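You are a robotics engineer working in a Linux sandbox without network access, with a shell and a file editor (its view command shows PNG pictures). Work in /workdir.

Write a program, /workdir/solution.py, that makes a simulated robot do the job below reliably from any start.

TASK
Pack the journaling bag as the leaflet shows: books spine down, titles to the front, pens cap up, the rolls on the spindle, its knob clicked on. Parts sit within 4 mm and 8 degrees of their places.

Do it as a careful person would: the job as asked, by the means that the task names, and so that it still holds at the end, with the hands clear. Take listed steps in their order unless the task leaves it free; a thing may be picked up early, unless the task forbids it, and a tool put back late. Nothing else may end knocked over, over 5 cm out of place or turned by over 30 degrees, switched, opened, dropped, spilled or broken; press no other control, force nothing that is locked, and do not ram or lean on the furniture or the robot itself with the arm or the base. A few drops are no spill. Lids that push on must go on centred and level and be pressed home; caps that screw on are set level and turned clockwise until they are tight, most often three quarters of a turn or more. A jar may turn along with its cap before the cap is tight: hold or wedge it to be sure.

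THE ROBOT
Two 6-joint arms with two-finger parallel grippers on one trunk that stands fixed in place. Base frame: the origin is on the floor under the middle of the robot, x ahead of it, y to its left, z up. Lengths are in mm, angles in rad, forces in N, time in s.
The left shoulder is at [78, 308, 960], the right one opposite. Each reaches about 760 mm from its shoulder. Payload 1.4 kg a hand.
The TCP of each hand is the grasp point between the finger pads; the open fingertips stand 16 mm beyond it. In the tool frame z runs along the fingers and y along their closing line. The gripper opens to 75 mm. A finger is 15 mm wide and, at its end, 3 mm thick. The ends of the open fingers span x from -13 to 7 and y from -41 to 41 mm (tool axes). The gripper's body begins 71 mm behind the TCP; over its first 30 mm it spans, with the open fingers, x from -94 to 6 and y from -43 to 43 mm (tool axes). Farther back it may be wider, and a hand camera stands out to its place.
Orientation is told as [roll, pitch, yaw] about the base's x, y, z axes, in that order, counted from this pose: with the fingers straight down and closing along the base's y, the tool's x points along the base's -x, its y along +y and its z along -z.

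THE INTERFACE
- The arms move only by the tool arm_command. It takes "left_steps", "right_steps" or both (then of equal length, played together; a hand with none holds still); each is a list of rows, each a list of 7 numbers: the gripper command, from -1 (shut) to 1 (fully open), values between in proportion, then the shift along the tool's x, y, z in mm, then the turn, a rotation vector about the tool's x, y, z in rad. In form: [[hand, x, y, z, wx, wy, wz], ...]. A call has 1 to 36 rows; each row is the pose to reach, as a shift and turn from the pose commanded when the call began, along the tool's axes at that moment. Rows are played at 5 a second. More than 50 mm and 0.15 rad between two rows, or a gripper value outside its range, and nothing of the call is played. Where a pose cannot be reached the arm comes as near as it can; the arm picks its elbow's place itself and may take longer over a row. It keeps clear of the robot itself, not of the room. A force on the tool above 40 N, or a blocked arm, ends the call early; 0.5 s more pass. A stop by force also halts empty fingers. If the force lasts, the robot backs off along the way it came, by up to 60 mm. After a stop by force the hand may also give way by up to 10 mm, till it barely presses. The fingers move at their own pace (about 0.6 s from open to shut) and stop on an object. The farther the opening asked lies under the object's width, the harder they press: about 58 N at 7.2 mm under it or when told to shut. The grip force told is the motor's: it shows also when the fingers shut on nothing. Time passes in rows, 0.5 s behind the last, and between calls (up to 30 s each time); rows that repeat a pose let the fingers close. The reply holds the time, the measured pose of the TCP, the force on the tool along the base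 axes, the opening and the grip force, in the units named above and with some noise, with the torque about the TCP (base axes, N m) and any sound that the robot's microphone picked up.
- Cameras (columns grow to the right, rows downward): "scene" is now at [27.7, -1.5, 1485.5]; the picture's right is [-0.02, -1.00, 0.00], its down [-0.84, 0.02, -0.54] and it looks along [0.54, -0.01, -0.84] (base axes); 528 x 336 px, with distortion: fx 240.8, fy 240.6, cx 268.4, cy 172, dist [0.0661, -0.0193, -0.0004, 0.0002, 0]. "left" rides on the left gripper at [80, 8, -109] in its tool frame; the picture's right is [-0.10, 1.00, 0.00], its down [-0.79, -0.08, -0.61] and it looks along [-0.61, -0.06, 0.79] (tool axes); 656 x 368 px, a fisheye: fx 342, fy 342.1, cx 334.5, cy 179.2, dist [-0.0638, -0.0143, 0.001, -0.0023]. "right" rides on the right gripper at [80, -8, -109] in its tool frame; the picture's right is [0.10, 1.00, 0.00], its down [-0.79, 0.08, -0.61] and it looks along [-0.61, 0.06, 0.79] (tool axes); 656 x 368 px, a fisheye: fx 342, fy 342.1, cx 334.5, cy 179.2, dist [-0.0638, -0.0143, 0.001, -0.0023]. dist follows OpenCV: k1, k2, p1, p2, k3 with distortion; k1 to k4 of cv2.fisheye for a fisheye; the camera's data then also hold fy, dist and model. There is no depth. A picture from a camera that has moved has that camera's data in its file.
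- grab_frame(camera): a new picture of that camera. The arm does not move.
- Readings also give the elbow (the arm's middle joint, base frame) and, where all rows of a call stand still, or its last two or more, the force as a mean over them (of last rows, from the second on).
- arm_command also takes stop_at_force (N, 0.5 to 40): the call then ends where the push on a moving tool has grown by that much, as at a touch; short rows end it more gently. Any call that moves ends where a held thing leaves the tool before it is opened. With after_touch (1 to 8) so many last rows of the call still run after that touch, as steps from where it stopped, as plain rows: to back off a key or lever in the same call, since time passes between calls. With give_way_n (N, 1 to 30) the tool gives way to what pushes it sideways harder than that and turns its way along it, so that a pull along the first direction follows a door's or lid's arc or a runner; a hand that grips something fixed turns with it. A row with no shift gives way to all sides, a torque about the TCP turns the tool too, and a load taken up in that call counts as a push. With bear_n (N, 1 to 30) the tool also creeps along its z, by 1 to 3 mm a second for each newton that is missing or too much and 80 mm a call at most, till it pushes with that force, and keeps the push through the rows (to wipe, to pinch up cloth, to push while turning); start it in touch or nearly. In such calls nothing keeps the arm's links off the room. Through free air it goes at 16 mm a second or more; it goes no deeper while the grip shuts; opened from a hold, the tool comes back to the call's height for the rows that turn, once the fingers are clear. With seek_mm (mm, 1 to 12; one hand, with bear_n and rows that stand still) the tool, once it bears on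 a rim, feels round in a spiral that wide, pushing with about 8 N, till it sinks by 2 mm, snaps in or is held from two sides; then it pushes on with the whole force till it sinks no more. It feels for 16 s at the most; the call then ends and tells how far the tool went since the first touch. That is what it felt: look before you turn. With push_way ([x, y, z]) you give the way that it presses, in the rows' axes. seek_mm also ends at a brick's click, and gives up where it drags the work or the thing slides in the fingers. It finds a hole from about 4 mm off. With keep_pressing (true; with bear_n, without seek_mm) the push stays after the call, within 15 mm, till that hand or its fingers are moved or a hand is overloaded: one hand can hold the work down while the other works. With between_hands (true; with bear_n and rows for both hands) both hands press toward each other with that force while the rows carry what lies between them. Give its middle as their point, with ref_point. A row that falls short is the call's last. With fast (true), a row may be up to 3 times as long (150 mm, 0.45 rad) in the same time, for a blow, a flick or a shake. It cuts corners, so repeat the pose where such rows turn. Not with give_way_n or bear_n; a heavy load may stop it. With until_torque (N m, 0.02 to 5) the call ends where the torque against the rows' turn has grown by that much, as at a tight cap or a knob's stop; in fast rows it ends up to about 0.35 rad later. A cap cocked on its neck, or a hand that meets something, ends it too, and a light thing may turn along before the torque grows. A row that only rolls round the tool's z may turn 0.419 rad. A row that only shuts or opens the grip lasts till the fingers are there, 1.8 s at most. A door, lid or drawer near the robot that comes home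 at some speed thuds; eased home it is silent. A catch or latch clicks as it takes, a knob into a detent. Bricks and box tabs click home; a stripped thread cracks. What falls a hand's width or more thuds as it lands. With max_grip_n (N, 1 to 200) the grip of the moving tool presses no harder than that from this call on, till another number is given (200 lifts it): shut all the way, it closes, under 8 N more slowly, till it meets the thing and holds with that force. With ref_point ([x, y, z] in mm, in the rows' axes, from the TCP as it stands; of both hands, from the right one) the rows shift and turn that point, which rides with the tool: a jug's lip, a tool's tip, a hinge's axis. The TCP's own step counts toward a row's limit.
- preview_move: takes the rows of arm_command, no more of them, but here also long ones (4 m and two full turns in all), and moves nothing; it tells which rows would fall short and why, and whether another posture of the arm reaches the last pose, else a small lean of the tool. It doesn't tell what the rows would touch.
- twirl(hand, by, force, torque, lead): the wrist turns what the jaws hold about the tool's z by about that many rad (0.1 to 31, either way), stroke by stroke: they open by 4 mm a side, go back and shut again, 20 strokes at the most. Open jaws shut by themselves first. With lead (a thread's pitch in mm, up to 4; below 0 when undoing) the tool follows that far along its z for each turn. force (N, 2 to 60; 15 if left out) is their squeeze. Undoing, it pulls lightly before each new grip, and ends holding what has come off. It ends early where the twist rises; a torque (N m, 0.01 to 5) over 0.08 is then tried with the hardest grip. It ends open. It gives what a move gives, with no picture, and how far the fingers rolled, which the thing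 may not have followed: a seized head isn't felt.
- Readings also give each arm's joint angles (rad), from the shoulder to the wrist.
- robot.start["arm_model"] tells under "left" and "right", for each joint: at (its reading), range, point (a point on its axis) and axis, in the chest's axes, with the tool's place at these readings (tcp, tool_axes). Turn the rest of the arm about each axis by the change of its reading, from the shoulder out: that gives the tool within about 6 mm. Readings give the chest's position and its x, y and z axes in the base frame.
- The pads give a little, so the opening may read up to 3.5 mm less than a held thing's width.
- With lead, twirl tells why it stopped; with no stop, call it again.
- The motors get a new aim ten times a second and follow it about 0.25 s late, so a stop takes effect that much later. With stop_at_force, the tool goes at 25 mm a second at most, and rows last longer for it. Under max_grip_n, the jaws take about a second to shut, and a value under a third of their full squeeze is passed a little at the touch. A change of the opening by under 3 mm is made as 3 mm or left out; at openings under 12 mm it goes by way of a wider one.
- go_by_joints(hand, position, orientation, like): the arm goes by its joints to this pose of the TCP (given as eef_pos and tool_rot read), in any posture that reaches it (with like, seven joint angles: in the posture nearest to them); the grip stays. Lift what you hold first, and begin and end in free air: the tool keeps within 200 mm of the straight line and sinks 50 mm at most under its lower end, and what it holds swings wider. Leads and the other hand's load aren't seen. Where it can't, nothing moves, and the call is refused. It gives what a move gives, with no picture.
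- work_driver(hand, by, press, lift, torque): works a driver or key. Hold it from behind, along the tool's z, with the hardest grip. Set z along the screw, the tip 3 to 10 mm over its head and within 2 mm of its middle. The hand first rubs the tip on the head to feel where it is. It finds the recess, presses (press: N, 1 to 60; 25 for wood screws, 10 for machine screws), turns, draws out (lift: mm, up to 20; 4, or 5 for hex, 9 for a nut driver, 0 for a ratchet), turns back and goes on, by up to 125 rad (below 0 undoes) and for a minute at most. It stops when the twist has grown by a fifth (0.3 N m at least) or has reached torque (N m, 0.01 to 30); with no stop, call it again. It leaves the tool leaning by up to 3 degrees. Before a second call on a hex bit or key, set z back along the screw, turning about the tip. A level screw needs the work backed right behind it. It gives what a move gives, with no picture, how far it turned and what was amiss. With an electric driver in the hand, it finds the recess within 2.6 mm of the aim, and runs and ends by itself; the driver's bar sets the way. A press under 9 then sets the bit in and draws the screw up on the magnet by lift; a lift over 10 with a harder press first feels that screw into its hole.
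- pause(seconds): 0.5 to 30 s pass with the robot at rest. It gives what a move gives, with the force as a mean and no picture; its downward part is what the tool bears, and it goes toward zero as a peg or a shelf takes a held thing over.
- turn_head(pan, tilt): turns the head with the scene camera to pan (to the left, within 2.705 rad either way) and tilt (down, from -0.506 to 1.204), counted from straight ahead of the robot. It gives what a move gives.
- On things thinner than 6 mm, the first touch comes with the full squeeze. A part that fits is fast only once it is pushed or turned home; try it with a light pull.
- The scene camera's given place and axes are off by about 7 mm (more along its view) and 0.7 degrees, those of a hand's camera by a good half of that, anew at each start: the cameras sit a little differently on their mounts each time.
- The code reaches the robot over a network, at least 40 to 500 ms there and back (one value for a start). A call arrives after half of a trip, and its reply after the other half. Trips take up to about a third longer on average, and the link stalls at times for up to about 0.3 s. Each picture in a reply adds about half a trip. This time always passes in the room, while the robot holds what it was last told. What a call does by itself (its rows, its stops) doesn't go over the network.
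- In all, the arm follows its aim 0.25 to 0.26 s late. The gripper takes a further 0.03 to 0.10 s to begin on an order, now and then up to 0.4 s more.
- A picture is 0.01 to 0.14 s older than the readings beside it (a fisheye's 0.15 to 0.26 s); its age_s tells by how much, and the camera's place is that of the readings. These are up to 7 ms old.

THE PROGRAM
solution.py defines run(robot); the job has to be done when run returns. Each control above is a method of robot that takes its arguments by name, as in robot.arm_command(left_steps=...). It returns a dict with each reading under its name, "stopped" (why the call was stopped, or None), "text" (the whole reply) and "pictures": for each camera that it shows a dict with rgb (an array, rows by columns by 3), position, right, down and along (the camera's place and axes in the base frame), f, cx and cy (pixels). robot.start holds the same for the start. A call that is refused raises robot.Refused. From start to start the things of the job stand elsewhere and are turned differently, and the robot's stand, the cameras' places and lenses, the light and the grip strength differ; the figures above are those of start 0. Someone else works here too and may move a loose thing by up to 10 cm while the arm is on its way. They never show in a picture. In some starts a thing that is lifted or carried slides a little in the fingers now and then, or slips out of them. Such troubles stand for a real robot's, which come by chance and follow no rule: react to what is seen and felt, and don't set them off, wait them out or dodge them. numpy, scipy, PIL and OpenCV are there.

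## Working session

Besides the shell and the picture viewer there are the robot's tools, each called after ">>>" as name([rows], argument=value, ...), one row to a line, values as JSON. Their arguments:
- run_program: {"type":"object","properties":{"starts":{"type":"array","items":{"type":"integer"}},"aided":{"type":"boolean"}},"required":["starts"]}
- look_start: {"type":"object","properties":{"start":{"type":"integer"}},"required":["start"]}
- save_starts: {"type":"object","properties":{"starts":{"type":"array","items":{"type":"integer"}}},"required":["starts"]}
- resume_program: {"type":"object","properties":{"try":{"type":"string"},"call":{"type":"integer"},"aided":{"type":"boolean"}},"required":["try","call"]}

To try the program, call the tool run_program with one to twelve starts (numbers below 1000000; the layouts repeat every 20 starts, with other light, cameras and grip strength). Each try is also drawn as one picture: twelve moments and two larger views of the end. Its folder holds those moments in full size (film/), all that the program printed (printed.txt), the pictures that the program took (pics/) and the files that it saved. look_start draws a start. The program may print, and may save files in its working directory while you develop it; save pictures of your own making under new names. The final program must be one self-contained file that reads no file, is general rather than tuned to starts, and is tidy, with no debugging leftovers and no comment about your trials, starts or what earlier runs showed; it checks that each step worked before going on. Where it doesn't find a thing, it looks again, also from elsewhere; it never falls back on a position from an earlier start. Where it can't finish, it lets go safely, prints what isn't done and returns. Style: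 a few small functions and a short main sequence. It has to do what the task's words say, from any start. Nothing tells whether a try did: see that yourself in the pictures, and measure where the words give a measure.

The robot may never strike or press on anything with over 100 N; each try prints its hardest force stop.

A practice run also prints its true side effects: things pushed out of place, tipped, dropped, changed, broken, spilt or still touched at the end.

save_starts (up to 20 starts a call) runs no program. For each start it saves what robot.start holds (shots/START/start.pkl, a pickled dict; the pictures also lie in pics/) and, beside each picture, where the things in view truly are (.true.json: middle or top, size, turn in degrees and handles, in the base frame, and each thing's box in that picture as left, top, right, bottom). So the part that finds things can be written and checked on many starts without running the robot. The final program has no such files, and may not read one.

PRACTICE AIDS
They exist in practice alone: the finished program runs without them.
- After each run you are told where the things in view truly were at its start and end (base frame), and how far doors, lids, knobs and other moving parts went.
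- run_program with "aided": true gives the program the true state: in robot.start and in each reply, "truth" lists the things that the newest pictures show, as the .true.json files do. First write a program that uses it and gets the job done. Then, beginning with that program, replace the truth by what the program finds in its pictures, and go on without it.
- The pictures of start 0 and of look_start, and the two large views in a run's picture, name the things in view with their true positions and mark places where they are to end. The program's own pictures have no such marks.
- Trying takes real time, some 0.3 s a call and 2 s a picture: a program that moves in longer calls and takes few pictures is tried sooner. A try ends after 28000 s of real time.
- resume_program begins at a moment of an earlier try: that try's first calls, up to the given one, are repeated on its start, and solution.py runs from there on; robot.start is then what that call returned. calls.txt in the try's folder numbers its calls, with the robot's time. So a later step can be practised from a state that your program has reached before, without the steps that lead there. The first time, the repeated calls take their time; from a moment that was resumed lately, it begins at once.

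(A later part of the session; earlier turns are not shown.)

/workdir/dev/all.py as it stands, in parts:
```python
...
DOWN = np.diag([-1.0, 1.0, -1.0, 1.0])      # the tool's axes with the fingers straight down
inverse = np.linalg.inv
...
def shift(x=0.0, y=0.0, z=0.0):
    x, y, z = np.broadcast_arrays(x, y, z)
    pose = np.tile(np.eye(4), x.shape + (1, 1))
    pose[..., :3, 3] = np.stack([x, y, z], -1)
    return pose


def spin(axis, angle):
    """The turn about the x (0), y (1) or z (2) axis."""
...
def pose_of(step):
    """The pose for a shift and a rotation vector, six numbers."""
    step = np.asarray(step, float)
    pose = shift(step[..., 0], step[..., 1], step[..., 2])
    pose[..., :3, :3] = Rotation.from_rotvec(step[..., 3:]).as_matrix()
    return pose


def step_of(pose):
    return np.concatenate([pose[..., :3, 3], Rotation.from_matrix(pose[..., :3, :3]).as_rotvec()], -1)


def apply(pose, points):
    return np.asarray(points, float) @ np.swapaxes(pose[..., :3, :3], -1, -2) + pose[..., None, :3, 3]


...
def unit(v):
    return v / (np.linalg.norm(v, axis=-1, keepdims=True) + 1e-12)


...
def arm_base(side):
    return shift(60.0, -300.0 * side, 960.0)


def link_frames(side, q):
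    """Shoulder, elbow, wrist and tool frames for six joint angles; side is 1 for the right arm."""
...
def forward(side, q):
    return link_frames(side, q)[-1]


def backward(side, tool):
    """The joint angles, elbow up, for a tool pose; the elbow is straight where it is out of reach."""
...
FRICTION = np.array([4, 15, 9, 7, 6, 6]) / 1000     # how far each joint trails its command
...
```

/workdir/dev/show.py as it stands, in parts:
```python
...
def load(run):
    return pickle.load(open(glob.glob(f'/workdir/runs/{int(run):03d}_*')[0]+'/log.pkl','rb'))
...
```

```bash
cd /workdir/dev; cat > t.py <<'E'
from lib import *
def rd(r,a):
    p=shift(*r[a+'_eef_pos']); p[:3,:3]=Rotation.from_euler('xyz',r[a+'_tool_rot']).as_matrix(); return p@DOWN
np.set_printoptions(precision=2)
for f in sorted(glob.glob('/workdir/runs/014*/log.pkl')):
  D=pickle.load(open(f,'rb')); cmd={a:rd(D['start'],a) for a in ('left','right')}; dead=set()
  for i,(w,k,r) in enumerate(D['log'],1):
    if w!='arm_command': continue
    a='left' if 'left_steps' in k else 'right'; s=1 if a=='right' else -1
    if 'bear_n' in k: dead.add(a)
    if a in dead: continue
    rows=cmd[a]@pose_of(np.array(k[a+'_steps'])[:,1:]); cmd[a]=rows[-1]; q=backward(s,rows); got=backward(s,rd(r,a))
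    lag=(q[-1]-got)*1e3
    if (q[-1,3]>1.38 or q[-1,2]<.6 or np.abs(lag).max()>36) and abs(r[a+'_eef_pos'][0]-190)>15: print(f[-10:-8],i,a[0],'cmd',q[-1],'lag',lag.round().astype(int),'d',step_of(inverse(rd(r,a))@cmd[a])[:3].round(),r[a+'_wrist_torque'],r[a+'_force'])
E
python t.py
```

```text
20 4 l cmd [0.57 0.95 0.52 1.29 1.38 1.66] lag [  6   4  12 -10  -8  10] d [3. 2. 5.] [0.01, -0.01, -0.01] [-1.2, 2.1, -0.4]
20 6 l cmd [ 0.76  0.87  0.55  1.27  1.57 -0.13] lag [ 7 -1 10 -4  9 -7] d [ 1. -2.  2.] [-0.03, 0.02, -0.01] [-0.1, 0.3, -0.4]
20 7 l cmd [ 0.93  0.91  0.56  1.28  1.74 -1.77] lag [  1   3 -14   9  -2  -5] d [-1.  1. -2.] [0.05, 0.03, 0.03] [0.4, -0.1, 0.2]
20 9 l cmd [ 0.49  0.6   0.93  1.4   1.59 -1.47] lag [ -5 -19   6   4  -9   9] d [ 1. -2. -6.] [0.04, -0.04, -0.02] [1.3, -1.5, 0.2]
20 14 l cmd [ 0.58  0.48  1.04  1.4   1.6  -0.  ] lag [ -4 -16   6   4  -6 -11] d [ 2.  1. -5.] [0.03, -0.02, 0.01] [0.9, -1.7, 0.6]
20 20 l cmd [0.03 0.61 0.94 1.4  1.6  1.73] lag [-2  5  2 -3 -6 10] d [-0. -0.  3.] [0.02, -0.01, -0.03] [-3.4, 0.5, -1.4]
20 33 r cmd [ 0.3   0.6   0.94  1.42  1.43 -1.73] lag [ 6  8 -3  3  5 -6] d [-2. -0.  3.] [0.04, -0.03, -0.01] [-2.7, -1.0, -0.7]
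20 41 r cmd [ 0.22  0.64  0.87  1.4   1.62 -1.48] lag [ 4 10 -5  1  3 -3] d [-2. -1.  3.] [0.03, -0.03, -0.01] [-2.7, -1.1, -2.1]
20 45 r cmd [-0.05  0.74  0.75  1.39  1.93  1.03] lag [ 4 10 -2  3  8  7] d [2. 0. 3.] [0.04, 0.0, 0.01] [2.1, -0.5, 1.2]
20 47 r cmd [ 0.75  1.11  0.51  1.17  1.3  -0.64] lag [ 4 11 -9  2 -4 -3] d [-0.  2.  4.] [-0.03, -0.02, -0.02] [0.7, 1.8, 0.9]
20 48 r cmd [ 0.75  1.11  0.46  1.2   1.3  -0.63] lag [  4  -2  25 -13  -4   0] d [2. 3. 5.] [0.03, -0.01, -0.01] [-1.6, -1.7, -0.4]
20 64 r cmd [ 0.66  1.13  0.47  1.1   1.18 -0.68] lag [  1  28 -18  10   2   2] d [6. 1. 9.] [0.0, 0.0, -0.02] [-0.6, -2.2, 0.4]
20 65 r cmd [ 0.65  1.13  0.47  1.11  1.19 -0.69] lag [-2 -9 -8 -1  8 -3] d [-4. -4. -6.] [0.02, 0.04, -0.03] [1.7, 1.6, -0.3]
20 70 r cmd [ 0.64  1.09  0.47  1.09  1.18 -0.68] lag [ -5 -17 -12  -6  -1   1] d [ -9.  -5. -10.] [-0.05, 0.0, 0.03] [3.9, 2.1, -0.7]
20 71 r cmd [ 0.23  0.88  0.59  1.41  1.03 -1.23] lag [  6  21 -39  14  -3   4] d [-4. -2.  2.] [0.04, -0.01, 0.02] [-6.2, -1.0, -2.9]
20 73 r cmd [ 0.24  0.97  0.6   1.36  1.04 -1.24] lag [ -3 -22 -12  -2 -14   5] d [ -9.  -3. -12.] [-0.07, 0.03, 0.03] [4.7, 1.2, -0.7]
21 9 l cmd [ 0.15  0.54  1.    1.4   1.47 -1.08] lag [ -5 -16   5   5   5   6] d [ 3. -1. -6.] [0.02, -0.03, -0.03] [1.1, -0.8, -0.1]
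21 13 l cmd [ 0.55  0.45  1.1   1.4   1.54 -0.  ] lag [ -4 -18  13   5  -9 -11] d [ 4.  1. -4.] [-0.03, -0.03, 0.05] [1.5, -2.1, 1.0]
21 19 l cmd [-0.01  0.6   0.96  1.42  1.53  1.73] lag [-2  8 -4  3 -3 14] d [-1. -1.  2.] [0.03, -0.06, -0.01] [-3.0, -0.2, -1.0]
21 34 r cmd [0.59 0.47 1.04 1.4  1.61 0.03] lag [  3 -15   2  -1   5   7] d [-0.  1. -6.] [0.05, 0.02, 0.01] [-0.2, -0.5, -0.7]
21 40 r cmd [0.02 0.59 0.95 1.41 1.59 1.75] lag [-6 10 -9  5 -7  3] d [-1.  1.  2.] [0.0, -0.02, 0.02] [-2.5, -0.8, -0.7]
21 53 l cmd [ 0.46  1.04  0.55  1.33  1.17 -1.14] lag [ 7  7 -8 -5  4  7] d [-3.  1.  3.] [0.04, 0.0, -0.04] [-2.8, 1.8, -1.0]
21 55 l cmd [ 0.46  1.13  0.45  1.38  1.18 -1.14] lag [  7  -3  12 -10   5   6] d [-2. -1.  3.] [0.02, 0.0, 0.02] [-1.8, 0.6, -0.4]
21 57 l cmd [ 0.47  1.07  0.56  1.31  1.19 -1.13] lag [  5 -17 -12   4   6   6] d [ -7.   2. -10.] [-0.03, -0.01, -0.03] [3.7, -0.4, -0.3]
21 58 l cmd [ 0.47  1.18  0.43  1.38  1.2  -1.13] lag [ 4  6 -2 -1  3  4] d [-1. -1.  3.] [0.04, 0.01, -0.01] [-0.6, 0.2, -1.2]
21 61 l cmd [ 0.46  1.07  0.53  1.31  1.19 -1.13] lag [ -1 -25   3   3  -4   1] d [ -5.   1. -11.] [0.02, -0.05, -0.02] [1.1, 0.4, -0.6]
21 63 l cmd [0.15 0.9  0.79 1.38 1.24 0.25] lag [ -4 -13  -3   4   6   7] d [-1.  0. -6.] [0.02, 0.03, -0.05] [4.3, -1.4, -0.2]
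21 70 l cmd [0.33 0.95 0.59 1.42 1.28 1.87] lag [  4  10 -19  -3  -3   6] d [ 3. -3.  0.] [0.04, 0.01, -0.01] [-2.6, 1.3, -0.9]
21 72 l cmd [0.33 1.06 0.57 1.37 1.27 1.86] lag [  7 -26  13 -17  -2   6] d [ 8. -1. -9.] [0.04, 0.03, -0.03] [3.6, -1.0, -0.5]
21 74 l cmd [0.34 1.09 0.56 1.38 1.28 1.87] lag [  6 -19  14 -16  -4   6] d [ 6. -1. -5.] [-0.01, 0.0, -0.05] [-1.8, 1.0, -2.1]
21 75 l cmd [0.34 1.16 0.48 1.42 1.28 1.87] lag [  6 -11  51 -43  -4   6] d [ 2. -0.  8.] [-0.05, 0.04, -0.05] [-1.2, 2.1, -0.5]
21 90 r cmd [0.79 1.06 0.47 1.26 1.87 0.74] lag [ 15  14 -26  15  12  10] d [ 4.  5. -2.] [0.02, 0.02, 0.04] [-1.7, -1.3, -2.1]
21 92 r cmd [0.79 1.11 0.52 1.18 1.87 0.73] lag [  7 -31   0   2  -6  -6] d [ -5.   5. -16.] [-0.02, -0.01, -0.03] [2.1, 2.2, 0.2]
21 94 r cmd [0.78 1.15 0.49 1.19 1.85 0.72] lag [  8 -18  20  -7  -3  -3] d [ 2.  3. -5.] [-0.01, 0.01, 0.02] [0.6, 0.9, 0.4]
21 95 r cmd [0.77 1.17 0.52 1.18 1.85 0.72] lag [ 5 -4 17  0  0 -3] d [ 5. -0.  1.] [0.0, -0.02, -0.02] [0.4, 0.5, 0.3]
21 96 r cmd [0.77 1.13 0.59 1.11 1.85 0.72] lag [  6 -38  49 -27   2  -3] d [-1.  2. -7.] [0.0, -0.02, -0.02] [-0.7, 1.0, -0.7]
21 97 r cmd [0.77 1.13 0.59 1.11 1.85 0.72] lag [  7 -28  10   0   1  -3] d [ -3.   3. -12.] [0.0, -0.02, 0.0] [2.0, 2.1, 0.8]
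21 98 r cmd [0.78 1.12 0.47 1.24 1.85 0.72] lag [ 11 -11 -29  24   0  -1] d [ -2.   5. -14.] [-0.01, -0.04, -0.02] [2.5, 1.7, 0.7]
21 107 r cmd [ 0.51  0.83  0.85  1.45  1.71 -1.61] lag [11  1 -3  0 -9  0] d [-7. -2. -1.] [-0.04, -0.04, 0.0] [-4.8, -3.6, -1.3]
21 112 r cmd [ 0.53  0.84  1.09  1.2   1.74 -1.59] lag [ 11  -1  39 -33   6   8] d [-6.  2.  8.] [0.1, 0.11, -0.01] [0.9, 0.3, 5.0]
22 5 l cmd [0.69 0.63 0.9  1.41 1.49 0.7 ] lag [ 4 12 -9 -2 -7  4] d [ 0. -3.  3.] [0.05, 0.02, 0.0] [2.2, -0.4, 1.0]
22 15 l cmd [ 0.53  0.44  1.16  1.41  1.47 -1.61] lag [ -5  14 -18   5  -5 -10] d [1. 3. 1.] [0.03, 0.0, 0.03] [-1.8, 1.2, -2.2]
22 26 r cmd [0.77 0.54 1.04 1.41 1.71 0.07] lag [ 3 12 -9 -2  6  2] d [-2.  1.  3.] [-0.02, 0.01, 0.03] [0.0, -1.6, -1.0]
22 28 r cmd [ 0.59  0.41  1.23  1.4   1.36 -1.7 ] lag [ -4 -12   3   1  -8 -10] d [-1.  1. -4.] [-0.07, -0.01, -0.04] [1.3, 0.9, 0.0]
22 30 r cmd [-0.15  0.24  1.45  1.39  1.35 -0.5 ] lag [ -7 -12   8   3  -6   6] d [ 3.  1. -2.] [-0.03, -0.02, 0.01] [1.4, -0.2, 1.0]
22 32 r cmd [0.9  0.44 1.25 1.43 1.96 1.75] lag [ 2  2  3 -2  8  8] d [0. 0. 2.] [0.01, 0.03, 0.05] [0.5, -0.9, 0.2]
22 44 r cmd [-0.28  0.4   1.22  1.43  1.71  1.09] lag [  3  11 -12   5   7   6] d [-0.  2.  1.] [0.03, -0.04, 0.04] [-1.6, 0.2, -1.1]
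22 69 l cmd [ 0.73  0.78  0.8   1.43  1.48 -0.99] lag [ 3  4 -2 -6  9  3] d [-1.  2.  1.] [0.01, -0.01, 0.0] [-1.6, 1.7, -1.2]
22 71 l cmd [ 0.72  0.95  0.72  1.44  1.47 -1.  ] lag [  0  16 -18   4   7  -8] d [0. 3. 3.] [0.03, 0.01, 0.02] [0.7, -0.6, -1.4]
22 77 l cmd [ 0.71  0.93  0.72  1.46  1.47 -1.01] lag [ -6  20 -34  22  -1  -5] d [2. 2. 0.] [-0.01, -0.03, 0.0] [-2.4, 1.5, -0.5]
22 92 r cmd [0.88 0.82 1.2  1.02 1.75 0.95] lag [ -6  21  28 -38  -1   6] d [ 2. -2. 16.] [-0.13, 0.08, 0.01] [0.5, 1.2, 7.8]
23 9 l cmd [-0.07  0.34  1.31  1.4   1.38 -0.43] lag [-5  6 -5  7 -8 -8] d [0. 1. 0.] [0.02, -0.04, 0.05] [-0.4, -0.9, -0.6]
23 13 l cmd [ 0.52  0.23  1.42  1.39  1.37 -0.02] lag [ -3 -13   7   3  -3   7] d [ 3. -0. -3.] [0.0, -0.01, 0.0] [1.4, -1.4, 0.9]
23 19 l cmd [ 0.03  0.34  1.29  1.42  1.39 -1.38] lag [ -4   7  -5   4  -8 -10] d [0. 1. 1.] [0.03, -0.03, 0.01] [-2.0, -0.5, -1.0]
23 23 l cmd [-0.29  0.39  1.23  1.4   1.73  1.08] lag [  6  14 -19  11   9   7] d [-0. -2.  0.] [-0.03, -0.01, -0.08] [-2.2, 0.4, -0.9]
23 30 r cmd [ 0.09  0.2   1.48  1.42  1.43 -0.69] lag [ -6 -13   6   5 -11 -11] d [ 2.  2. -3.] [-0.04, -0.01, -0.03] [0.9, 0.5, 0.5]
23 36 r cmd [ 0.66  0.45  1.16  1.42  1.64 -1.36] lag [  1   8  -6   1   7 -11] d [ 0. -2.  1.] [0.04, 0.01, -0.01] [-1.9, -2.4, -1.4]
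23 40 r cmd [0.17 0.27 1.4  1.43 1.74 1.29] lag [  4  15 -16  -1   8  11] d [-1.  5.  1.] [-0.01, 0.0, 0.01] [-1.6, 0.2, -1.2]
23 69 l cmd [ 0.73  0.66  0.96  1.45  1.6  -0.87] lag [  2   1 -38  20  12   6] d [-1.  3. -9.] [0.03, -0.01, -0.01] [-3.0, 3.2, -1.6]
23 77 l cmd [ 0.73  0.72  1.09  1.3   1.59 -0.87] lag [ -2 -29 -40  30   7   5] d [ -1.   4. -22.] [0.01, -0.03, -0.05] [0.1, 0.5, -0.4]
23 87 r cmd [0.99 0.92 0.68 1.43 1.81 0.87] lag [ 13  18 -33  18  10  14] d [ 2.  5. -1.] [0.01, 0.02, 0.02] [-1.6, -1.0, -0.3]
23 104 r cmd [ 0.74  0.56  1.33  1.39  1.7  -1.19] lag [  5   4  -5   7 -10  -1] d [-3.  1.  0.] [-0.03, 0.01, -0.01] [-1.2, -1.2, 0.6]
24 19 l cmd [ 0.23  0.52  1.06  1.39  1.63 -1.17] lag [  5  12 -14   6   5  -8] d [-2.  1.  1.] [-0.01, 0.02, 0.03] [-2.2, 0.9, -1.9]
24 23 l cmd [-0.34  0.54  1.04  1.4   1.62  1.59] lag [  4  15 -14   2   4  10] d [ 1. -3.  3.] [-0.04, -0.01, -0.04] [-2.0, -0.4, -1.9]
24 40 r cmd [ 0.21  0.53  1.06  1.4   1.59 -1.19] lag [  4  10  -7   0   7 -10] d [-1. -2.  2.] [0.04, -0.01, 0.01] [-0.7, 0.4, 0.2]
24 44 r cmd [-0.35  0.54  1.04  1.42  1.59  1.58] lag [ 4  7 -2 -3  8  6] d [1. 1. 3.] [-0.03, 0.01, 0.03] [-3.5, 0.8, -0.8]
24 53 l cmd [ 0.55  1.07  0.49  1.42  1.4  -0.76] lag [ 5  5 -5 -2  1  2] d [-2. -1.  2.] [-0.04, -0.03, -0.03] [-0.8, 0.7, 0.2]
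24 55 l cmd [ 0.55  1.12  0.47  1.42  1.39 -0.78] lag [  0  -5  18 -18  -5   3] d [-1.  0.  2.] [-0.02, -0.03, -0.05] [-3.9, 2.2, -1.8]
24 69 l cmd [ 0.48  0.96  0.48  1.41  1.28 -0.81] lag [  4  27 -39  12   4   4] d [-1.  1.  4.] [0.01, -0.02, -0.02] [-1.9, 0.7, -1.1]
24 71 l cmd [ 0.48  1.03  0.57  1.29  1.28 -0.82] lag [ -2 -24   2  -5  -8   8] d [ -6.   1. -11.] [0.03, -0.01, -0.06] [2.8, -1.9, -0.8]
24 73 l cmd [ 0.48  0.98  0.68  1.23  1.27 -0.81] lag [ -6 -43  31 -27 -14  10] d [ -6.   2. -13.] [0.02, 0.0, -0.02] [3.4, -2.1, -0.1]
24 87 r cmd [0.78 1.02 0.55 1.31 1.69 0.54] lag [  3  15 -12   2   9   5] d [0. 1. 4.] [-0.02, 0.03, 0.03] [-1.0, -1.6, 0.0]
24 89 r cmd [0.78 1.15 0.5  1.29 1.69 0.54] lag [ -5   1  16 -10 -12 -10] d [ 2. -2.  4.] [0.0, -0.03, -0.04] [-0.8, -0.4, 0.0]
24 91 r cmd [0.78 1.17 0.49 1.32 1.67 0.53] lag [ -5  32 -38  20  -8  -4] d [ 1. -1.  6.] [0.0, -0.01, -0.01] [-1.6, -1.0, -0.3]
24 92 r cmd [0.77 1.17 0.51 1.27 1.67 0.54] lag [ -7  -6  35 -44  -1   1] d [-4. -1.  7.] [-0.01, 0.02, 0.01] [-1.4, 0.5, 2.5]
25 5 l cmd [ 0.84  0.62  0.91  1.4   1.51 -0.55] lag [  4  16 -19   3   2  -7] d [-3.  1.  3.] [-0.04, -0.01, 0.03] [-2.0, 1.2, -1.1]
25 13 l cmd [ 1.07  0.13  1.53  1.4   1.75 -0.01] lag [ 9 -9  5  7 10 -2] d [ 3. -1. -2.] [-0.03, 0.02, 0.0] [0.0, -1.2, 0.8]
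25 15 l cmd [ 0.56  0.42  1.18  1.41  1.47 -0.84] lag [ -6  13 -15  -3 -10  -8] d [-2.  4.  2.] [0.0, 0.02, 0.01] [0.1, -1.1, -0.4]
25 19 l cmd [ 0.02  0.25  1.42  1.43  1.38 -1.02] lag [ -7  11 -13  -1 -11  -7] d [-1.  3.  1.] [0.01, -0.01, 0.02] [-2.1, -0.4, -1.2]
25 23 l cmd [-0.28  0.3   1.36  1.39  1.74  0.76] lag [  6   9 -12   1  11   5] d [-2. -2.  0.] [-0.05, -0.02, -0.03] [-1.3, -0.7, -1.5]
25 26 r cmd [0.78 0.49 1.12 1.39 1.71 0.08] lag [  7  11 -11  -5   8   6] d [-4.  2.  2.] [-0.01, 0.02, 0.0] [-1.3, -0.9, -1.1]
25 28 r cmd [ 0.63  0.37  1.23  1.38  1.42 -1.35] lag [ -6 -13   4   1  -9  -9] d [ 1.  1. -4.] [-0.01, -0.03, -0.02] [2.1, 1.6, 1.2]
25 32 r cmd [0.96 0.38 1.31 1.41 2.02 1.76] lag [10  8 -4  0 11  9] d [3. 1. 0.] [0.0, 0.0, 0.01] [-1.6, -3.2, -2.5]
25 53 l cmd [ 0.81  0.89  0.83  1.45  1.57 -0.77] lag [  4  22 -31  17   0   0] d [-2. -0.  2.] [0.07, -0.03, -0.03] [-0.3, -2.0, -0.9]
25 55 l cmd [ 0.81  0.92  0.88  1.39  1.57 -0.77] lag [-1  9  0  0 -1  4] d [ 1. -1.  4.] [0.03, 0.0, 0.03] [0.0, -0.5, -0.6]
25 61 l cmd [ 0.8   0.89  0.88  1.39  1.57 -0.76] lag [ -1 -18 -13   6   2   4] d [ -1.   2. -11.] [-0.04, 0.0, 0.05] [-0.4, 0.0, -1.2]
25 69 l cmd [ 0.74  0.78  0.81  1.43  1.46 -0.83] lag [  4   9 -13  -1   4   2] d [-3.  1.  1.] [0.01, -0.01, 0.0] [-2.0, 3.4, -1.3]
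26 5 l cmd [-0.01  0.36  1.22  1.42  1.61 -0.75] lag [  1  12 -13   4   6  -9] d [-1.  2.  1.] [-0.03, -0.02, 0.05] [-4.3, 0.1, -1.7]
26 6 l cmd [ 0.89  0.66  0.89  1.4   1.64 -1.39] lag [  4  18 -17   2   7  -6] d [-1.  3.  4.] [0.05, 0.03, 0.02] [-1.0, 1.0, 0.0]
26 12 l cmd [0.78 0.64 0.87 1.41 1.69 1.79] lag [ 2 10 -4  3  3  9] d [1. 0. 3.] [-0.04, 0.0, -0.03] [-2.5, 2.0, -1.2]
26 20 l cmd [ 0.01  0.46  1.11  1.4   1.37 -1.05] lag [ -6  11  -8   6  -9 -10] d [1. 1. 2.] [0.02, -0.03, 0.04] [-2.8, -0.5, -0.7]
26 24 l cmd [-0.25  0.51  1.04  1.39  1.71  0.77] lag [ 5 13 -7  8 10 11] d [ 1. -1.  3.] [-0.02, -0.03, -0.01] [-2.2, -0.3, -1.2]
26 31 r cmd [-0.08  0.19  1.48  1.41  1.38 -0.73] lag [ -2 -10   4   5  10   7] d [ 3.  0. -3.] [0.0, -0.01, -0.01] [2.2, -0.7, 0.9]
26 37 r cmd [ 0.61  0.5   1.08  1.4   1.58 -1.29] lag [  5  13 -11   3   9  -7] d [-1. -2.  2.] [0.01, 0.01, 0.03] [-2.0, -1.2, -0.8]
26 41 r cmd [0.15 0.39 1.22 1.42 1.7  1.04] lag [ 7  5 -3 -3 10  6] d [0. 2. 1.] [0.03, 0.02, -0.04] [0.3, 0.0, 0.8]
26 54 l cmd [ 0.76  1.01  0.6   1.46  1.54 -0.81] lag [ -5  12 -27  57  -4  -3] d [ 8. -5. -2.] [-0.11, -0.07, 0.02] [-4.4, 4.1, -1.7]
26 56 l cmd [ 0.76  1.06  0.57  1.5   1.54 -0.81] lag [  0   2   7 104   4  -5] d [ 19. -19.  -2.] [-0.17, -0.17, 0.01] [1.3, -1.3, -1.6]
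26 58 l cmd [ 0.76  0.99  0.71  1.46  1.54 -0.82] lag [  1 -23  11  34   8  -5] d [ 7. -6. -9.] [-0.08, -0.01, 0.0] [5.3, -3.6, -0.2]
27 7 l cmd [ 0.92  0.79  0.73  1.25  1.71 -0.23] lag [ -5  24 -37  22  -6   9] d [-0.  1.  3.] [-0.01, -0.01, -0.06] [-2.9, 4.1, -1.4]
27 12 l cmd [ 0.84  0.91  0.51  1.36  1.46 -1.25] lag [  0  36 -55  32   3 -12] d [1. 0. 4.] [-0.01, 0.03, 0.0] [-0.6, -0.2, 0.4]
27 14 l cmd [0.55 0.43 1.12 1.42 1.55 0.03] lag [ -6 -12  -1   8   2   3] d [ 2.  2. -5.] [-0.01, 0.02, -0.01] [1.8, -1.0, 1.1]
27 20 l cmd [-0.01  0.54  1.05  1.42  1.54  1.75] lag [ -4  17 -21  15  -3  10] d [-1. -2.  2.] [0.01, -0.04, -0.01] [-3.7, 0.5, -1.8]
27 24 l cmd [-0.07  0.68  0.86  1.42  1.9   0.94] lag [ 2 16 -9 -1  8 10] d [ 0. -2.  4.] [-0.04, -0.01, -0.01] [-2.6, -0.2, -0.6]
27 29 r cmd [ 0.28  0.4   1.21  1.39  1.39 -1.43] lag [ -4 -15   7   4  -6  -7] d [ 0.  2. -4.] [-0.01, -0.01, -0.01] [-0.4, 0.8, -0.8]
27 33 r cmd [0.35 0.37 1.26 1.38 1.71 1.95] lag [  4 -11  -5  11   7   9] d [-1. -1. -5.] [0.05, 0.01, 0.05] [0.5, -0.5, -0.2]
27 35 r cmd [0.59 0.45 1.13 1.39 1.55 0.09] lag [  4   9 -12   4 -10  -9] d [-1.  3.  1.] [0.05, 0.0, -0.01] [-2.1, -2.0, -1.3]
27 41 r cmd [ 0.22  0.59  0.97  1.41  1.6  -1.5 ] lag [  4  10  -4   1   2 -11] d [-2. -1.  3.] [0.03, 0.0, -0.04] [-2.3, -0.9, -0.9]
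27 45 r cmd [-0.05  0.68  0.85  1.41  1.9   1.  ] lag [  6  14 -10   5  11   8] d [1. 2. 3.] [0.02, -0.06, 0.04] [-5.4, 0.4, -2.0]
27 47 r cmd [ 0.67  1.15  0.45  1.19  1.14 -0.8 ] lag [  5  21 -33  16 -12  -8] d [-2.  3.  4.] [0.0, 0.0, -0.03] [-0.2, 0.2, 0.0]
27 48 r cmd [ 0.67  1.16  0.42  1.23  1.13 -0.8 ] lag [  5  16 -12  10 -13  -7] d [0. 4. 6.] [-0.02, -0.01, -0.01] [-2.0, -2.8, -1.0]
27 53 r cmd [ 0.67  1.18  0.49  1.16  1.15 -0.8 ] lag [  2  17 -22   8  -4   0] d [0. 0. 4.] [0.01, -0.01, 0.01] [-2.2, -1.4, -0.7]
27 72 l cmd [ 0.21  0.8   1.15  1.02  0.76 -1.29] lag [  9 -47   7 -10 -17  10] d [-20.  -0. -10.] [0.01, -0.01, 0.05] [1.0, -0.1, -2.7]
27 73 l cmd [ 0.63  0.98  0.58  0.97  0.92 -0.76] lag [ 11  19 -58   1   5  12] d [-12.   3.   1.] [0.05, 0.02, 0.01] [-2.2, 2.1, -2.1]
27 75 l cmd [ 0.64  1.14  0.47  0.98  0.93 -0.77] lag [ 11  27 -71  21   3   9] d [-10.   0.   1.] [0.03, 0.01, -0.02] [-1.7, 1.4, -1.7]
27 77 l cmd [ 0.64  1.16  0.48  0.98  0.94 -0.77] lag [ 11   7 -34   8   4  13] d [-9. -2.  0.] [-0.01, 0.02, -0.02] [-1.8, 2.4, -1.6]
27 78 l cmd [ 0.64  1.15  0.49  0.96  0.95 -0.76] lag [  9  -2 -41   7  -1   8] d [-15.  -0.  -5.] [-0.02, -0.02, -0.03] [-2.7, 1.4, -1.7]
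27 79 l cmd [ 0.64  1.14  0.56  0.91  0.95 -0.76] lag [ 10   2 -21  -6   4   6] d [-9.  0.  0.] [0.0, 0.03, 0.02] [0.4, 0.1, 0.0]
27 80 l cmd [ 0.64  1.14  0.56  0.91  0.95 -0.76] lag [  9   8 -34  12   1   4] d [-8. -1. -0.] [0.03, 0.01, -0.02] [0.5, -0.4, 0.4]
27 81 l cmd [ 0.64  1.07  0.5   0.97  0.93 -0.75] lag [  5 -11 -57  34  -5   9] d [-20.  -1. -13.] [0.04, -0.03, -0.04] [-0.2, 0.3, 0.1]
```

```bash
cd /workdir/dev; cat > t2.py <<'E'
from lib import *
import types
m=types.ModuleType('<run_path>'); m.__dict__.update(globals()); sys.modules['<run_path>']=m
for f in sorted(glob.glob('/workdir/runs/014*/ck_*.pkl'))+['/workdir/runs/010_start13/ck_173.pkl']:
    r=pickle.load(open(f,'rb')); print(f[14:25],*[(a.errors[:6]*1e3).round().astype(int) for a in r.arms])
D=pickle.load(open('/workdir/runs/014_start26/log.pkl','rb'))
for i in (54,56,58,59): r=D['log'][i-1][2]; print(r['left_joint angles'],r['left_wrist_torque'],r['left_force'])
print(D['start']['arm_model']['left']['joints'] if 'joints' in D['start']['arm_model']['left'] else D['start']['arm_model']['left'])
E
python t2.py | cut -c1-1500
```

```text
014_start20 [ -6  22 -24   9 -42  38] [  1  -4   3  46   3 -59]
014_start21 [  9   4  -9 -12  28  33] [-10  -3  10  -4 -23  23]
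014_start22 [ -3   5 -16 -27 -16  50] [ -2  11  -4 -19  12  14]
014_start23 [-12   6  -4   4  -5  32] [  3   2  -7 -65 -42  96]
014_start24 [ -5   7 -26 -10  -9  -7] [  8   5 -24 -27  23   3]
014_start25 [  4  17 -21 -20  -8   5] [-15  -1  11  11 -41  50]
014_start26 [-15   0  -3  77  16  23] [ 22  -2  -4 -20  10  -7]
014_start27 [ 11   0 -18 -32  24  13] [ -1  -7 -10  -9  23 -33]
010_start13 [ 10   0  10 -10  -1 -13] [ -3 -35  12  45  19 -18]
[0.763, 0.995, 0.0, 0.621, 1.403, 1.546, -0.81] [-0.11, -0.07, 0.02] [-4.4, 4.1, -1.7]
[0.756, 1.054, 0.0, 0.564, 1.391, 1.534, -0.805] [-0.17, -0.17, 0.01] [1.3, -1.3, -1.6]
[0.761, 1.009, 0.0, 0.703, 1.426, 1.538, -0.81] [-0.08, -0.01, 0.0] [5.3, -3.6, -0.2]
[0.759, 0.969, 0.0, 0.782, 1.356, 1.543, -0.813] [-0.1, 0.06, -0.03] [1.1, -1.6, 3.1]
{'at': [0.57212, 0.32219, 0.0, 1.40918, 1.39487, 1.56277, 0.56653], 'range': [[-2.58309, 3.01942], [-1.53589, 2.05949], [0.0, 0.0], [0.03491, 3.05433], [-1.53589, 1.53589], [0.03491, 3.10669], [-2.05949, 2.05949]], 'point': [[60.0, 300.0, -40.9], [76.8, 289.2, 0.0], [76.8, 289.2, 0.0], [147.1, 243.9, 250.4], [358.5, 107.7, 270.5], [392.7, 85.8, 197.1], [359.8, 106.6, 161.2]], 'axis': [[0.0, 0.0, -1.0], [0.5414, 0.8408, 0.0], [0.0, 0.0, 0.0], [0.5414, 0.8408, 0.0], [0.5414, 0.8408, 0.0], [0.8407, -0.5414, 0.0153], [-0.0085, 0.015, 0.9999]], 'slides': [False, False, False, False, False, False, False], 'tcp': [316.9, 104.9, 29.8], 'tool_axes': [[-1.0, 0.0055, -0.0086], [0.0056, 0.9999, -0.015], [0.0085, -0.015, -0.9999]]}
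```

View /workdir/runs/014_start26/film.png

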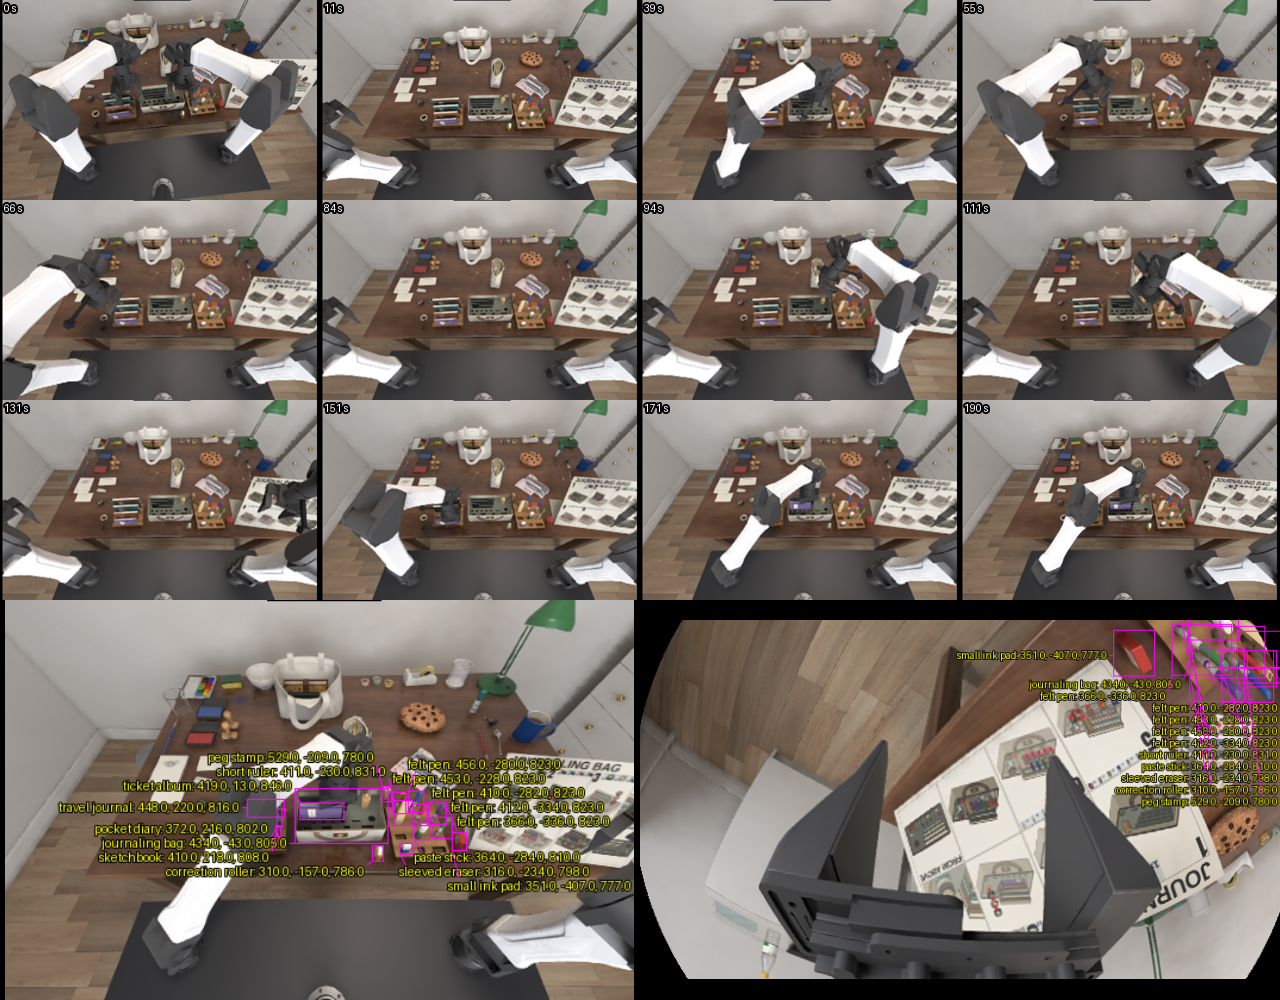

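```bash
cd /workdir/dev; cat > jm.py <<'E'
# fit of a friction model to logged moves
from lib import *
from scipy.optimize import least_squares
def rd(r,a):
    p=shift(*r[a+'_eef_pos']); p[:3,:3]=Rotation.from_euler('xyz',r[a+'_tool_rot']).as_matrix(); return p@DOWN
def records(D,a):
    s=1 if a=='right' else -1; C=rd(D['start'],a); q=backward(s,C); rec=[]
    for i,(w,k,r) in enumerate(D['log'],1):
        if w!='arm_command' or a+'_steps' not in k: continue
        if 'bear_n' in k or r['stopped']: break
        st=np.array(k[a+'_steps']); rows=C@pose_of(st[:,1:]); C=rows[-1]; q2=backward(s,rd(r,a))
        rec.append(dict(i=i,rows=rows,q0=q,q=q2,held=st[-1,0]==-1,F=r[a+'_force'],grip=len(st)==3 and np.abs(st[:,1:]).max()<1e-6)); q=q2
    return s,rec
def levers(side,q):
    sh,el,wr,tool=link_frames(side,q); hand=apply(tool,[(-44,0,-100)])[...,0,:]; ow=spin(2,side*q[...,0])[...,:3,:2]
    o=[np.einsum('...i,...ij->...j',p-arm_base(side)[:3,3],ow) for p in (el[...,:3,3],wr[...,:3,3],hand)]
    z=0*o[0][...,0]
    return np.stack([z,(o[0][...,0]+o[2][...,0])/700,(o[2][...,0]-o[0][...,0])/400,(o[2][...,0]-o[1][...,0])/200,o[2][...,1]/200,z],-1)
def predict(s,rec,x):
    E=arm_base(s)@shift(400,0,-50); E=E@pose_of(x[:6])@inverse(E); out=[]
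    allq=backward(s,E@np.concatenate([r['rows'] for r in rec])); L=levers(s,allq); c=allq+L*x[12:18]; F=np.abs(x[6:12]+np.abs(L)*x[18:24]); n=0
    for r in rec:
        q=r['q0']
        for k in range(n,n+len(r['rows'])): q=np.clip(q,c[k]-F[k],c[k]+F[k])
        n+=len(r['rows']); out.append(q)
    return np.array(out)
if __name__=='__main__':
  np.set_printoptions(precision=1); R=[]
  for f in sorted(glob.glob('/workdir/runs/014*/log.pkl')):
    D=pickle.load(open(f,'rb'))
    for a in ('left','right'):
        s,rec=records(D,a); Q=np.array([r['q'] for r in rec]); x0=np.r_[np.zeros(6),FRICTION,np.zeros(12)]; sc=np.r_[5,5,5,[.02]*3,[.005]*6,[.01]*6,[.005]*6]
        res=lambda u:np.r_[((predict(s,rec,x0+u*sc)-Q)/.002).ravel(),u]
        u=least_squares(res,np.zeros(24),loss='soft_l1',max_nfev=25,diff_step=None).x; x=x0+u*sc; P=predict(s,rec,x); e=(Q-P)*1e3
        d=np.linalg.norm((forward(s,Q)-forward(s,P))[:,:2,3],axis=1)
        print(f[-10:-8],a[0],len(rec),'E',x[:3],x[3:6]*1e3,'F',x[6:12]*1e3,'sag',x[13:17]*1e3,'Fl',x[19:23]*1e3,'mad',np.median(np.abs(e),0),'xy',np.percentile(d,[50,80]))
        R.append((f,a,rec,e,d))
  pickle.dump(R,open('/tmp/jm.pkl','wb'))
E
export OMP_NUM_THREADS=1 OPENBLAS_NUM_THREADS=1; time python jm.py | sed 's/  */ /g'
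```

```text
20 l 14 E [1. 0.3 0.7] [ 0.7 -2.3 0.3] F [3.8 8.1 6.9 3.7 6.5 7.6] sag [ 2.8 3.3 -2.2 -10.1] Fl [ 3.9 -5.2 -3.8 0.4] mad [1.1 1.9 1.7 2.3 1. 2.1] xy [0.8 1.2]
20 r 31 E [-0.2 -0.1 0.2] [ 0.1 -0.4 -0.3] F [3.9 9.7 6.4 4.2 5.3 5.9] sag [ 5.3 3.3 2.4 24. ] Fl [ 4.7 -0.9 -7. -0.1] mad [0.8 1.8 7.4 4.5 1.8 1.8] xy [1.2 2. ]
21 l 32 E [ 0.5 0.5 -0.3] [1.1 0.8 0.9] F [4.3 9.2 7.5 4.2 6.4 7.5] sag [ -0.1 4.9 2. -14.8] Fl [ 3.5 -2.9 -2.9 0.7] mad [1. 1.8 3.4 2.8 1.6 1.8] xy [1. 1.8]
21 r 33 E [ 0.7 -2.1 -2.4] [-2.4 2.5 -4.9] F [4.8 5.2 8.3 4.2 6.4 6.7] sag [ 6.5 -6.9 20. 6.9] Fl [ 7.4 -0.2 0.1 2.6] mad [2.9 2.9 2.9 4.8 1.3 1.3] xy [1.7 3. ]
22 l 35 E [-0.8 -0.2 -0.5] [-0.3 2.2 -0.1] F [ 4.9 2.7 11.5 6.7 8.1 7.2] sag [ 3.1 3.8 -7.6 -5. ] Fl [14.1 -3.7 -6.9 0.2] mad [0.9 2.7 2.8 2.8 2.2 1. ] xy [0.8 1.2]
22 r 21 E [-0.7 0.3 -1.2] [-2. 2.6 0.3] F [4. 5.5 9.8 5.2 6. 7. ] sag [-3.1 -1.8 3.4 5.9] Fl [ 7.7 -3.5 3.7 1.6] mad [0.9 2.9 2.5 1.9 1.4 1.1] xy [0.9 1.4]
23 l 26 E [-0.3 0. -1. ] [-0. 2.4 -0.1] F [5.9 4.4 7.6 5.1 5.8 8. ] sag [ 1.5 -1.4 0.4 -18.5] Fl [11.6 -2.2 0.2 0. ] mad [1.1 1.9 1.9 2.3 1.8 1.1] xy [0.7 1. ]
23 r 33 E [ 1.1 -2.6 -2.4] [-3.9 2.7 -2.5] F [ 5. -1.9 7.5 5.1 7.8 7.2] sag [-0.1 2.3 21.2 4.1] Fl [16.6 2.5 2. 2. ] mad [2.1 2.9 3.2 3.6 1.2 1.9] xy [1.4 2.8]
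24 l 35 E [ 0.2 0.2 -0.9] [ 0.6 -0. 0.1] F [4.8 3.3 7.6 6.1 6.1 7.9] sag [ 3.1 2.8 10.5 -29.1] Fl [15.3 3.2 4.2 2.4] mad [1. 2.9 3.6 2.9 1.4 1.2] xy [0.6 1.8]
24 r 21 E [-0. 0.2 0.1] [0.3 0.3 0.4] F [4.2 9. 9.3 5.4 7.2 6.7] sag [3.5 0.5 2.8 3.1] Fl [ 3.9 -1.3 -3.2 0.8] mad [1.1 2.5 2.7 3.1 1.9 1.6] xy [0.9 1.3]
25 l 35 E [-0.5 0.1 -1.5] [0.1 3.3 0.7] F [4.9 0.2 8.4 4.3 6.5 6.7] sag [ 2.9 2.8 7. -7.1] Fl [19.7 1.3 -2.8 3. ] mad [1.3 2.9 2.2 2.5 2. 1.7] xy [0.9 1.6]
25 r 33 E [-0.2 -0.3 -1. ] [-0.9 3.2 0.2] F [5.9 4.9 9. 5.9 6.6 7.8] sag [ 0.1 0.4 -1. 8.9] Fl [10.1 0.1 1.7 -0.1] mad [1.3 2.8 3.2 2.5 1.2 1.7] xy [0.9 1.3]
26 l 21 E [-0.8 0.3 -1.7] [ 2.9 2.6 -1.2] F [ 4.5 13.8 7. 6. 6.3 8. ] sag [ 2.7 -10. 29. -3.2] Fl [-3.1 -0.9 -2.6 0.4] mad [1.4 1.9 3.5 3.3 1.7 2.4] xy [1.4 1.8]
26 r 12 E [-0.3 0.1 -0.3] [ 1.4 0.8 -0.6] F [ 4.7 11.2 8.9 2.7 9. 6.7] sag [0.2 0.3 4.1 1.3] Fl [ 0.1 0.4 -0.7 0.3] mad [1.2 1.2 1.1 1.5 1.1 1.4] xy [0.7 0.9]
27 l 26 E [-0.2 1.8 -3. ] [2.5 0.9 0.4] F [6.6 8.5 8. 7.3 4.7 6.4] sag [ 4.7 -10.9 45.6 -17.8] Fl [ 4.6 -4.3 -5.5 9.3] mad [1.7 3.6 9.7 5.2 2.8 2. ] xy [1.8 3.5]
27 r 19 E [-0.3 -0.6 1.5] [-0.3 -3. -0.5] F [4.5 9.3 4.9 4.4 6.7 8.4] sag [ 5.2 -1.5 5.8 25.3] Fl [ 2.2 -0.2 -2.2 2.7] mad [0.8 2. 4.7 2. 1.3 1. ] xy [1.3 1.5]
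real	0m6.580s
user	0m6.462s
sys	0m0.064s
```

```bash
cd /workdir/dev; cat > t2.py <<'E'
from lib import *
np.set_printoptions(precision=1)
R=pickle.load(open('/tmp/jm.pkl','rb')); A=[]
for f,a,rec,e,d in R:
    s=1 if a=='right' else -1
    for r,ee in zip(rec,e):
        dp=(forward(s,r['q'])-forward(s,r['q']-ee/1e3))[:3,3]; out=unit(forward(s,r['q'])[:2,3]-arm_base(s)[:2,3])
        A.append([r['q'][2],r['held'],len(r['rows']),r['grip'],*ee,dp[:2]@out,np.cross(out,dp[:2]),dp[2],(r['q']-r['q0'])[2]*1e3,np.abs(r['F']).max()])
A=np.array(A,float)
for lo,hi in ((0,.55),(.55,.65),(.65,.8),(.8,1),(1,1.4),(1.4,3)):
  for held in (0,1):
    B=A[(A[:,0]>lo)&(A[:,0]<=hi)&(A[:,1]==held)&(A[:,3]==0)]
    print(lo,hi,held,len(B),'med',np.median(B[:,4:13],0),'mad',np.median(np.abs(B[:,4:13]-np.median(B[:,4:13],0)),0))
B=A[(A[:,0]<.8)&(A[:,3]==0)]; print(np.c_[B[:,13],B[:,6]][np.argsort(B[:,13])][::3].T.round())
E
python t2.py 2>/dev/null| sed 's/  */ /g'; cd ..; for s in 21 22 23 24 25 27; do echo "#### $s"; grep -E "====|hover|seen|near|pushed|contact|sought" runs/014_start$s/notes.txt | sed -E 's/ deg .*//; s/ w[0-9]+ .*//; s/^\[[0-9]+\] //; s/xyz//; s/  +/ /g' | tr '\n' ' ' | sed 's/====/\n/g'; echo; done
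```

```text
0 0.55 0 10 med [-0.9 3.5 3.9 -1.6 -0.7 -0.4 0.4 0.3 -1.1] mad [ 0.8 5.9 10.3 7.6 1. 1.7 0.9 0.5 3.4]
0 0.55 1 20 med [-0.6 1.1 -0.9 3. -0.8 1.1 -1. 0. -0.7] mad [ 1.5 7.4 14.7 8.8 2.4 2.2 0.8 0.9 2.6]
0.55 0.65 0 5 med [-0.2 -1.9 10.3 -8. -1.3 1.2 -0.1 0.7 0.5] mad [ 3.8 3.5 10.4 6. 2.7 1.3 0.5 0.8 2.7]
0.55 0.65 1 15 med [-0.4 0.5 6.7 0.7 -1.2 1.2 -1.6 0. -2.7] mad [1.1 3.9 9.5 2.8 2.7 0.7 1. 0.7 2.2]
0.65 0.8 0 15 med [ 0.6 -0.9 1.4 -2.7 0.1 0.7 0.1 0. 0. ] mad [0.8 2. 7.6 3.5 1. 2.1 0.6 0.6 1. ]
0.65 0.8 1 11 med [-0.3 -0.2 1.1 3.9 -0.2 -2. -0.4 -0.7 -0.4] mad [1. 3.4 4.2 8.3 1.4 0.6 1.4 0.7 1.3]
0.8 1 0 31 med [-0.1 -0.9 0.2 0.1 -0.7 -0.3 -0.1 0.1 0.6] mad [1.3 2.8 4.4 2.6 1.1 1.8 0.7 0.6 1.2]
0.8 1 1 22 med [-0.5 0.5 -1. 3.9 -0.9 0.9 -0.9 -0.6 -0.7] mad [1.6 4.2 3.7 5.1 1.5 1.1 0.5 0.4 1.5]
1 1.4 0 83 med [-0.1 -0.1 -0.8 0.4 -0.4 0.1 -0. -0. 0.4] mad [1.3 2.3 3.1 2.8 1.6 1.7 0.7 0.4 0.7]
1 1.4 1 30 med [ 0. 1.5 2.1 0.3 0.6 -0.4 -1. 0. -1.4] mad [0.8 2.1 5.1 4. 1.7 1.4 0.4 0.6 1.5]
1.4 3 0 124 med [ 0. -0.7 -0.4 0.2 -0.1 0.2 -0.1 -0. 0.3] mad [1.2 2.1 2. 1.8 1.8 1.4 0.5 0.4 0.5]
1.4 3 1 25 med [-0.8 2.5 0.8 -0.5 -0.2 -0.5 -0.4 0. -1.3] mad [1.2 2.9 1.7 2.1 1.2 1.1 0.6 0.4 0.7]
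[[-1669. -1463. -1086. -808. -502. -381. -253. -205. -191. -148. -126. -96. -71. -62. -49. -38. -9. 15. 32. 36. 54. 79. 82.
 139. 167. 265.]
 [ 19. 4. -3. -3. 20. 14. 9. 1. 18. 10. -6. 24. -21. -33. -22. 20. -2. 6. -7. 33. -3. -18. 1.
 -16. 7. 11.]]
#### 21

 ticket album left 0.9 hover [ 0.2 2.4 51.5] seen [ 0.6 2.1 51.4] near [ 0.2 -0.8 39.7] pushed [-0.2 0.6 33.5] 
 pocket diary left 3.5 hover [ 1.4 5.7 52.1] seen [ 0.9 4.9 51.2] near [ 2.1 2.5 41.8] pushed [ 1.8 0.9 36.1] contact [ 1.3 1.1 36.3] sought [ 0.8 -0.9 31.1] 
 eraser right 1.5 hover [ 0.3 1.2 27.8] seen [-1.1 -0.4 27.7] near [-3.8 -1.4 25.5] pushed [-1. -2.5 13.7] 
 paste stick right 0.3 hover [-1.2 1.2 41.4] seen [-1.1 2. 41.4] near [ 0.7 0.9 38.4] pushed [ 2.2 5.2 33.8] contact [ 1.1 5.7 34.1] sought [ 3.6 9.1 33.8] 
#### 22

 ticket album left 0.4 hover [-0.3 -1.2 46.4] seen [-0.6 -1.3 46.2] near [-1.2 -2.2 40.8] pushed [ 1.2 0.9 29.7] 
 pocket diary left 2.4 hover [ 2.7 2.1 52.8] seen [ 2.2 1.6 52.6] near [ 2.9 2.5 39.1] pushed [ 1.9 0.6 33.6] 
 eraser right 1.0 hover [ 0.4 1.1 33.1] seen [-0.6 -0.1 33.4] near [-1.2 -1.3 24. ] pushed [-1.3 -2.9 20. ] contact [-0.5 -2.1 20.5] sought [ 0.9 0.2 -0.5] 
 paste stick right 0.2 hover [ 3.2 1.1 45.2] seen [ 2.5 2.5 44.8] near [ 2. 2.8 38.1] pushed [ 1.1 3.2 33.7] contact [ 0.8 4.2 33.9] sought [ 2.3 7.3 33.9] 
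#### 23

 ticket album left 0.3 hover [-2.8 -0.3 48.4] seen [-1.4 -1.5 48.8] near [ 0. 0.2 43.5] pushed [ 3.4 -0.8 32.1] 
 pocket diary left 2.6 hover [ 1.5 5. 50.9] seen [ 3.5 4.6 51.6] near [ 2.1 1.7 42.7] pushed [ 2.2 1.9 30.5] 
 eraser right 1.0 hover [-3.3 2.2 37.9] seen [-3. 2.3 37.7] near [ 0.8 0.3 23.8] pushed [-0.4 0.1 13.2] 
 paste stick right 0.2 hover [ 2.1 1.9 46.2] seen [ 2.9 2.5 46.5] near [ 3.1 2.8 38. ] pushed [ 2.5 3.6 34.4] contact [ 3.1 4. 34.9] sought [ 4.5 6.5 34.9] 
#### 24

 ticket album left 0.5 hover [-0.5 -0.2 51.6] seen [ 0.1 -1.1 53.5] near [ 1.8 1.1 44.3] pushed [ 1. 0.1 30.1] 
 pocket diary left 2.8 hover [ 2.7 4.8 46.6] seen [ 3.1 2.5 45.8] near [ 1.8 0.1 40.2] pushed [ 2.8 0.3 32.4] 
 eraser right 1.1 hover [-0.5 3.2 33.5] seen [-2.1 1.9 33.6] near [-0.9 -5.1 26.1] pushed [-1.5 -2.9 21.6] contact [ 0.4 -1.9 21.4] sought [-1.4 0.5 -0.3] 
 paste stick right 0.4 hover [ 0.8 6.8 47.2] seen [-0. 6.5 46.8] near [ 2.2 1.5 35.1] pushed [ 3.4 2.1 33.2] contact [ 2. 1.8 33.3] sought [ 5. 5.1 33.2] 
#### 25

 ticket album left 0.3 hover [-0.4 2.3 48.3] seen [ 1.5 1.3 48.6] near [ 1.5 0.7 43.6] pushed [-0.2 -2.1 30.7] 
 pocket diary left 3.0 hover [ 2.2 1.9 49.2] seen [ 2.8 1.4 48.7] near [ 3.1 1.4 42.9] pushed [ 1.5 -0.1 29.2] 
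 eraser right 1.0 hover [-2. 0.2 32.4] seen [-3.6 -1. 32.8] near [-0.3 -2.2 23.8] pushed [-0.9 0.9 13.4] 
 paste stick right 0.2 hover [ 3. 1.2 47.3] seen [ 3.1 0.8 47.5] near [ 3.1 3. 37.4] pushed [ 2.2 2.5 33.5] contact [ 3.3 1.6 34.2] sought [ 4.6 4.1 33.3] 
#### 27

 ticket album right 1.1 hover [ 1. 0.7 49.5] seen [-1.5 -0.4 51.2] near [-0.2 0.1 43.4] pushed [-0.4 0.9 38.3] contact [-0.6 0.2 39.4] sought [-0.3 1.3 1.9] 
 pocket diary left 4.1 hover [ 4.2 5. 52.7] seen [ 3.2 3.6 53.6] near [ 1.2 1.2 41.3] pushed [ 2.5 2.3 34.5] 
 eraser right 1.0 hover [ 0.5 -0.5 32.5] seen [ 1.1 2.6 32.7] near [ 1.4 1.3 26. ] pushed [-1.6 2.1 14.1] 
 paste stick right 0.4 hover [ 2.4 2.8 48.7] seen [-0.1 1.6 49.1] near [ 2.7 1.9 37.2] pushed [ 1.3 3.4 33.4] contact [ 0.7 2.4 33.7] sought [ 2.1 3.6 33.8] 
```

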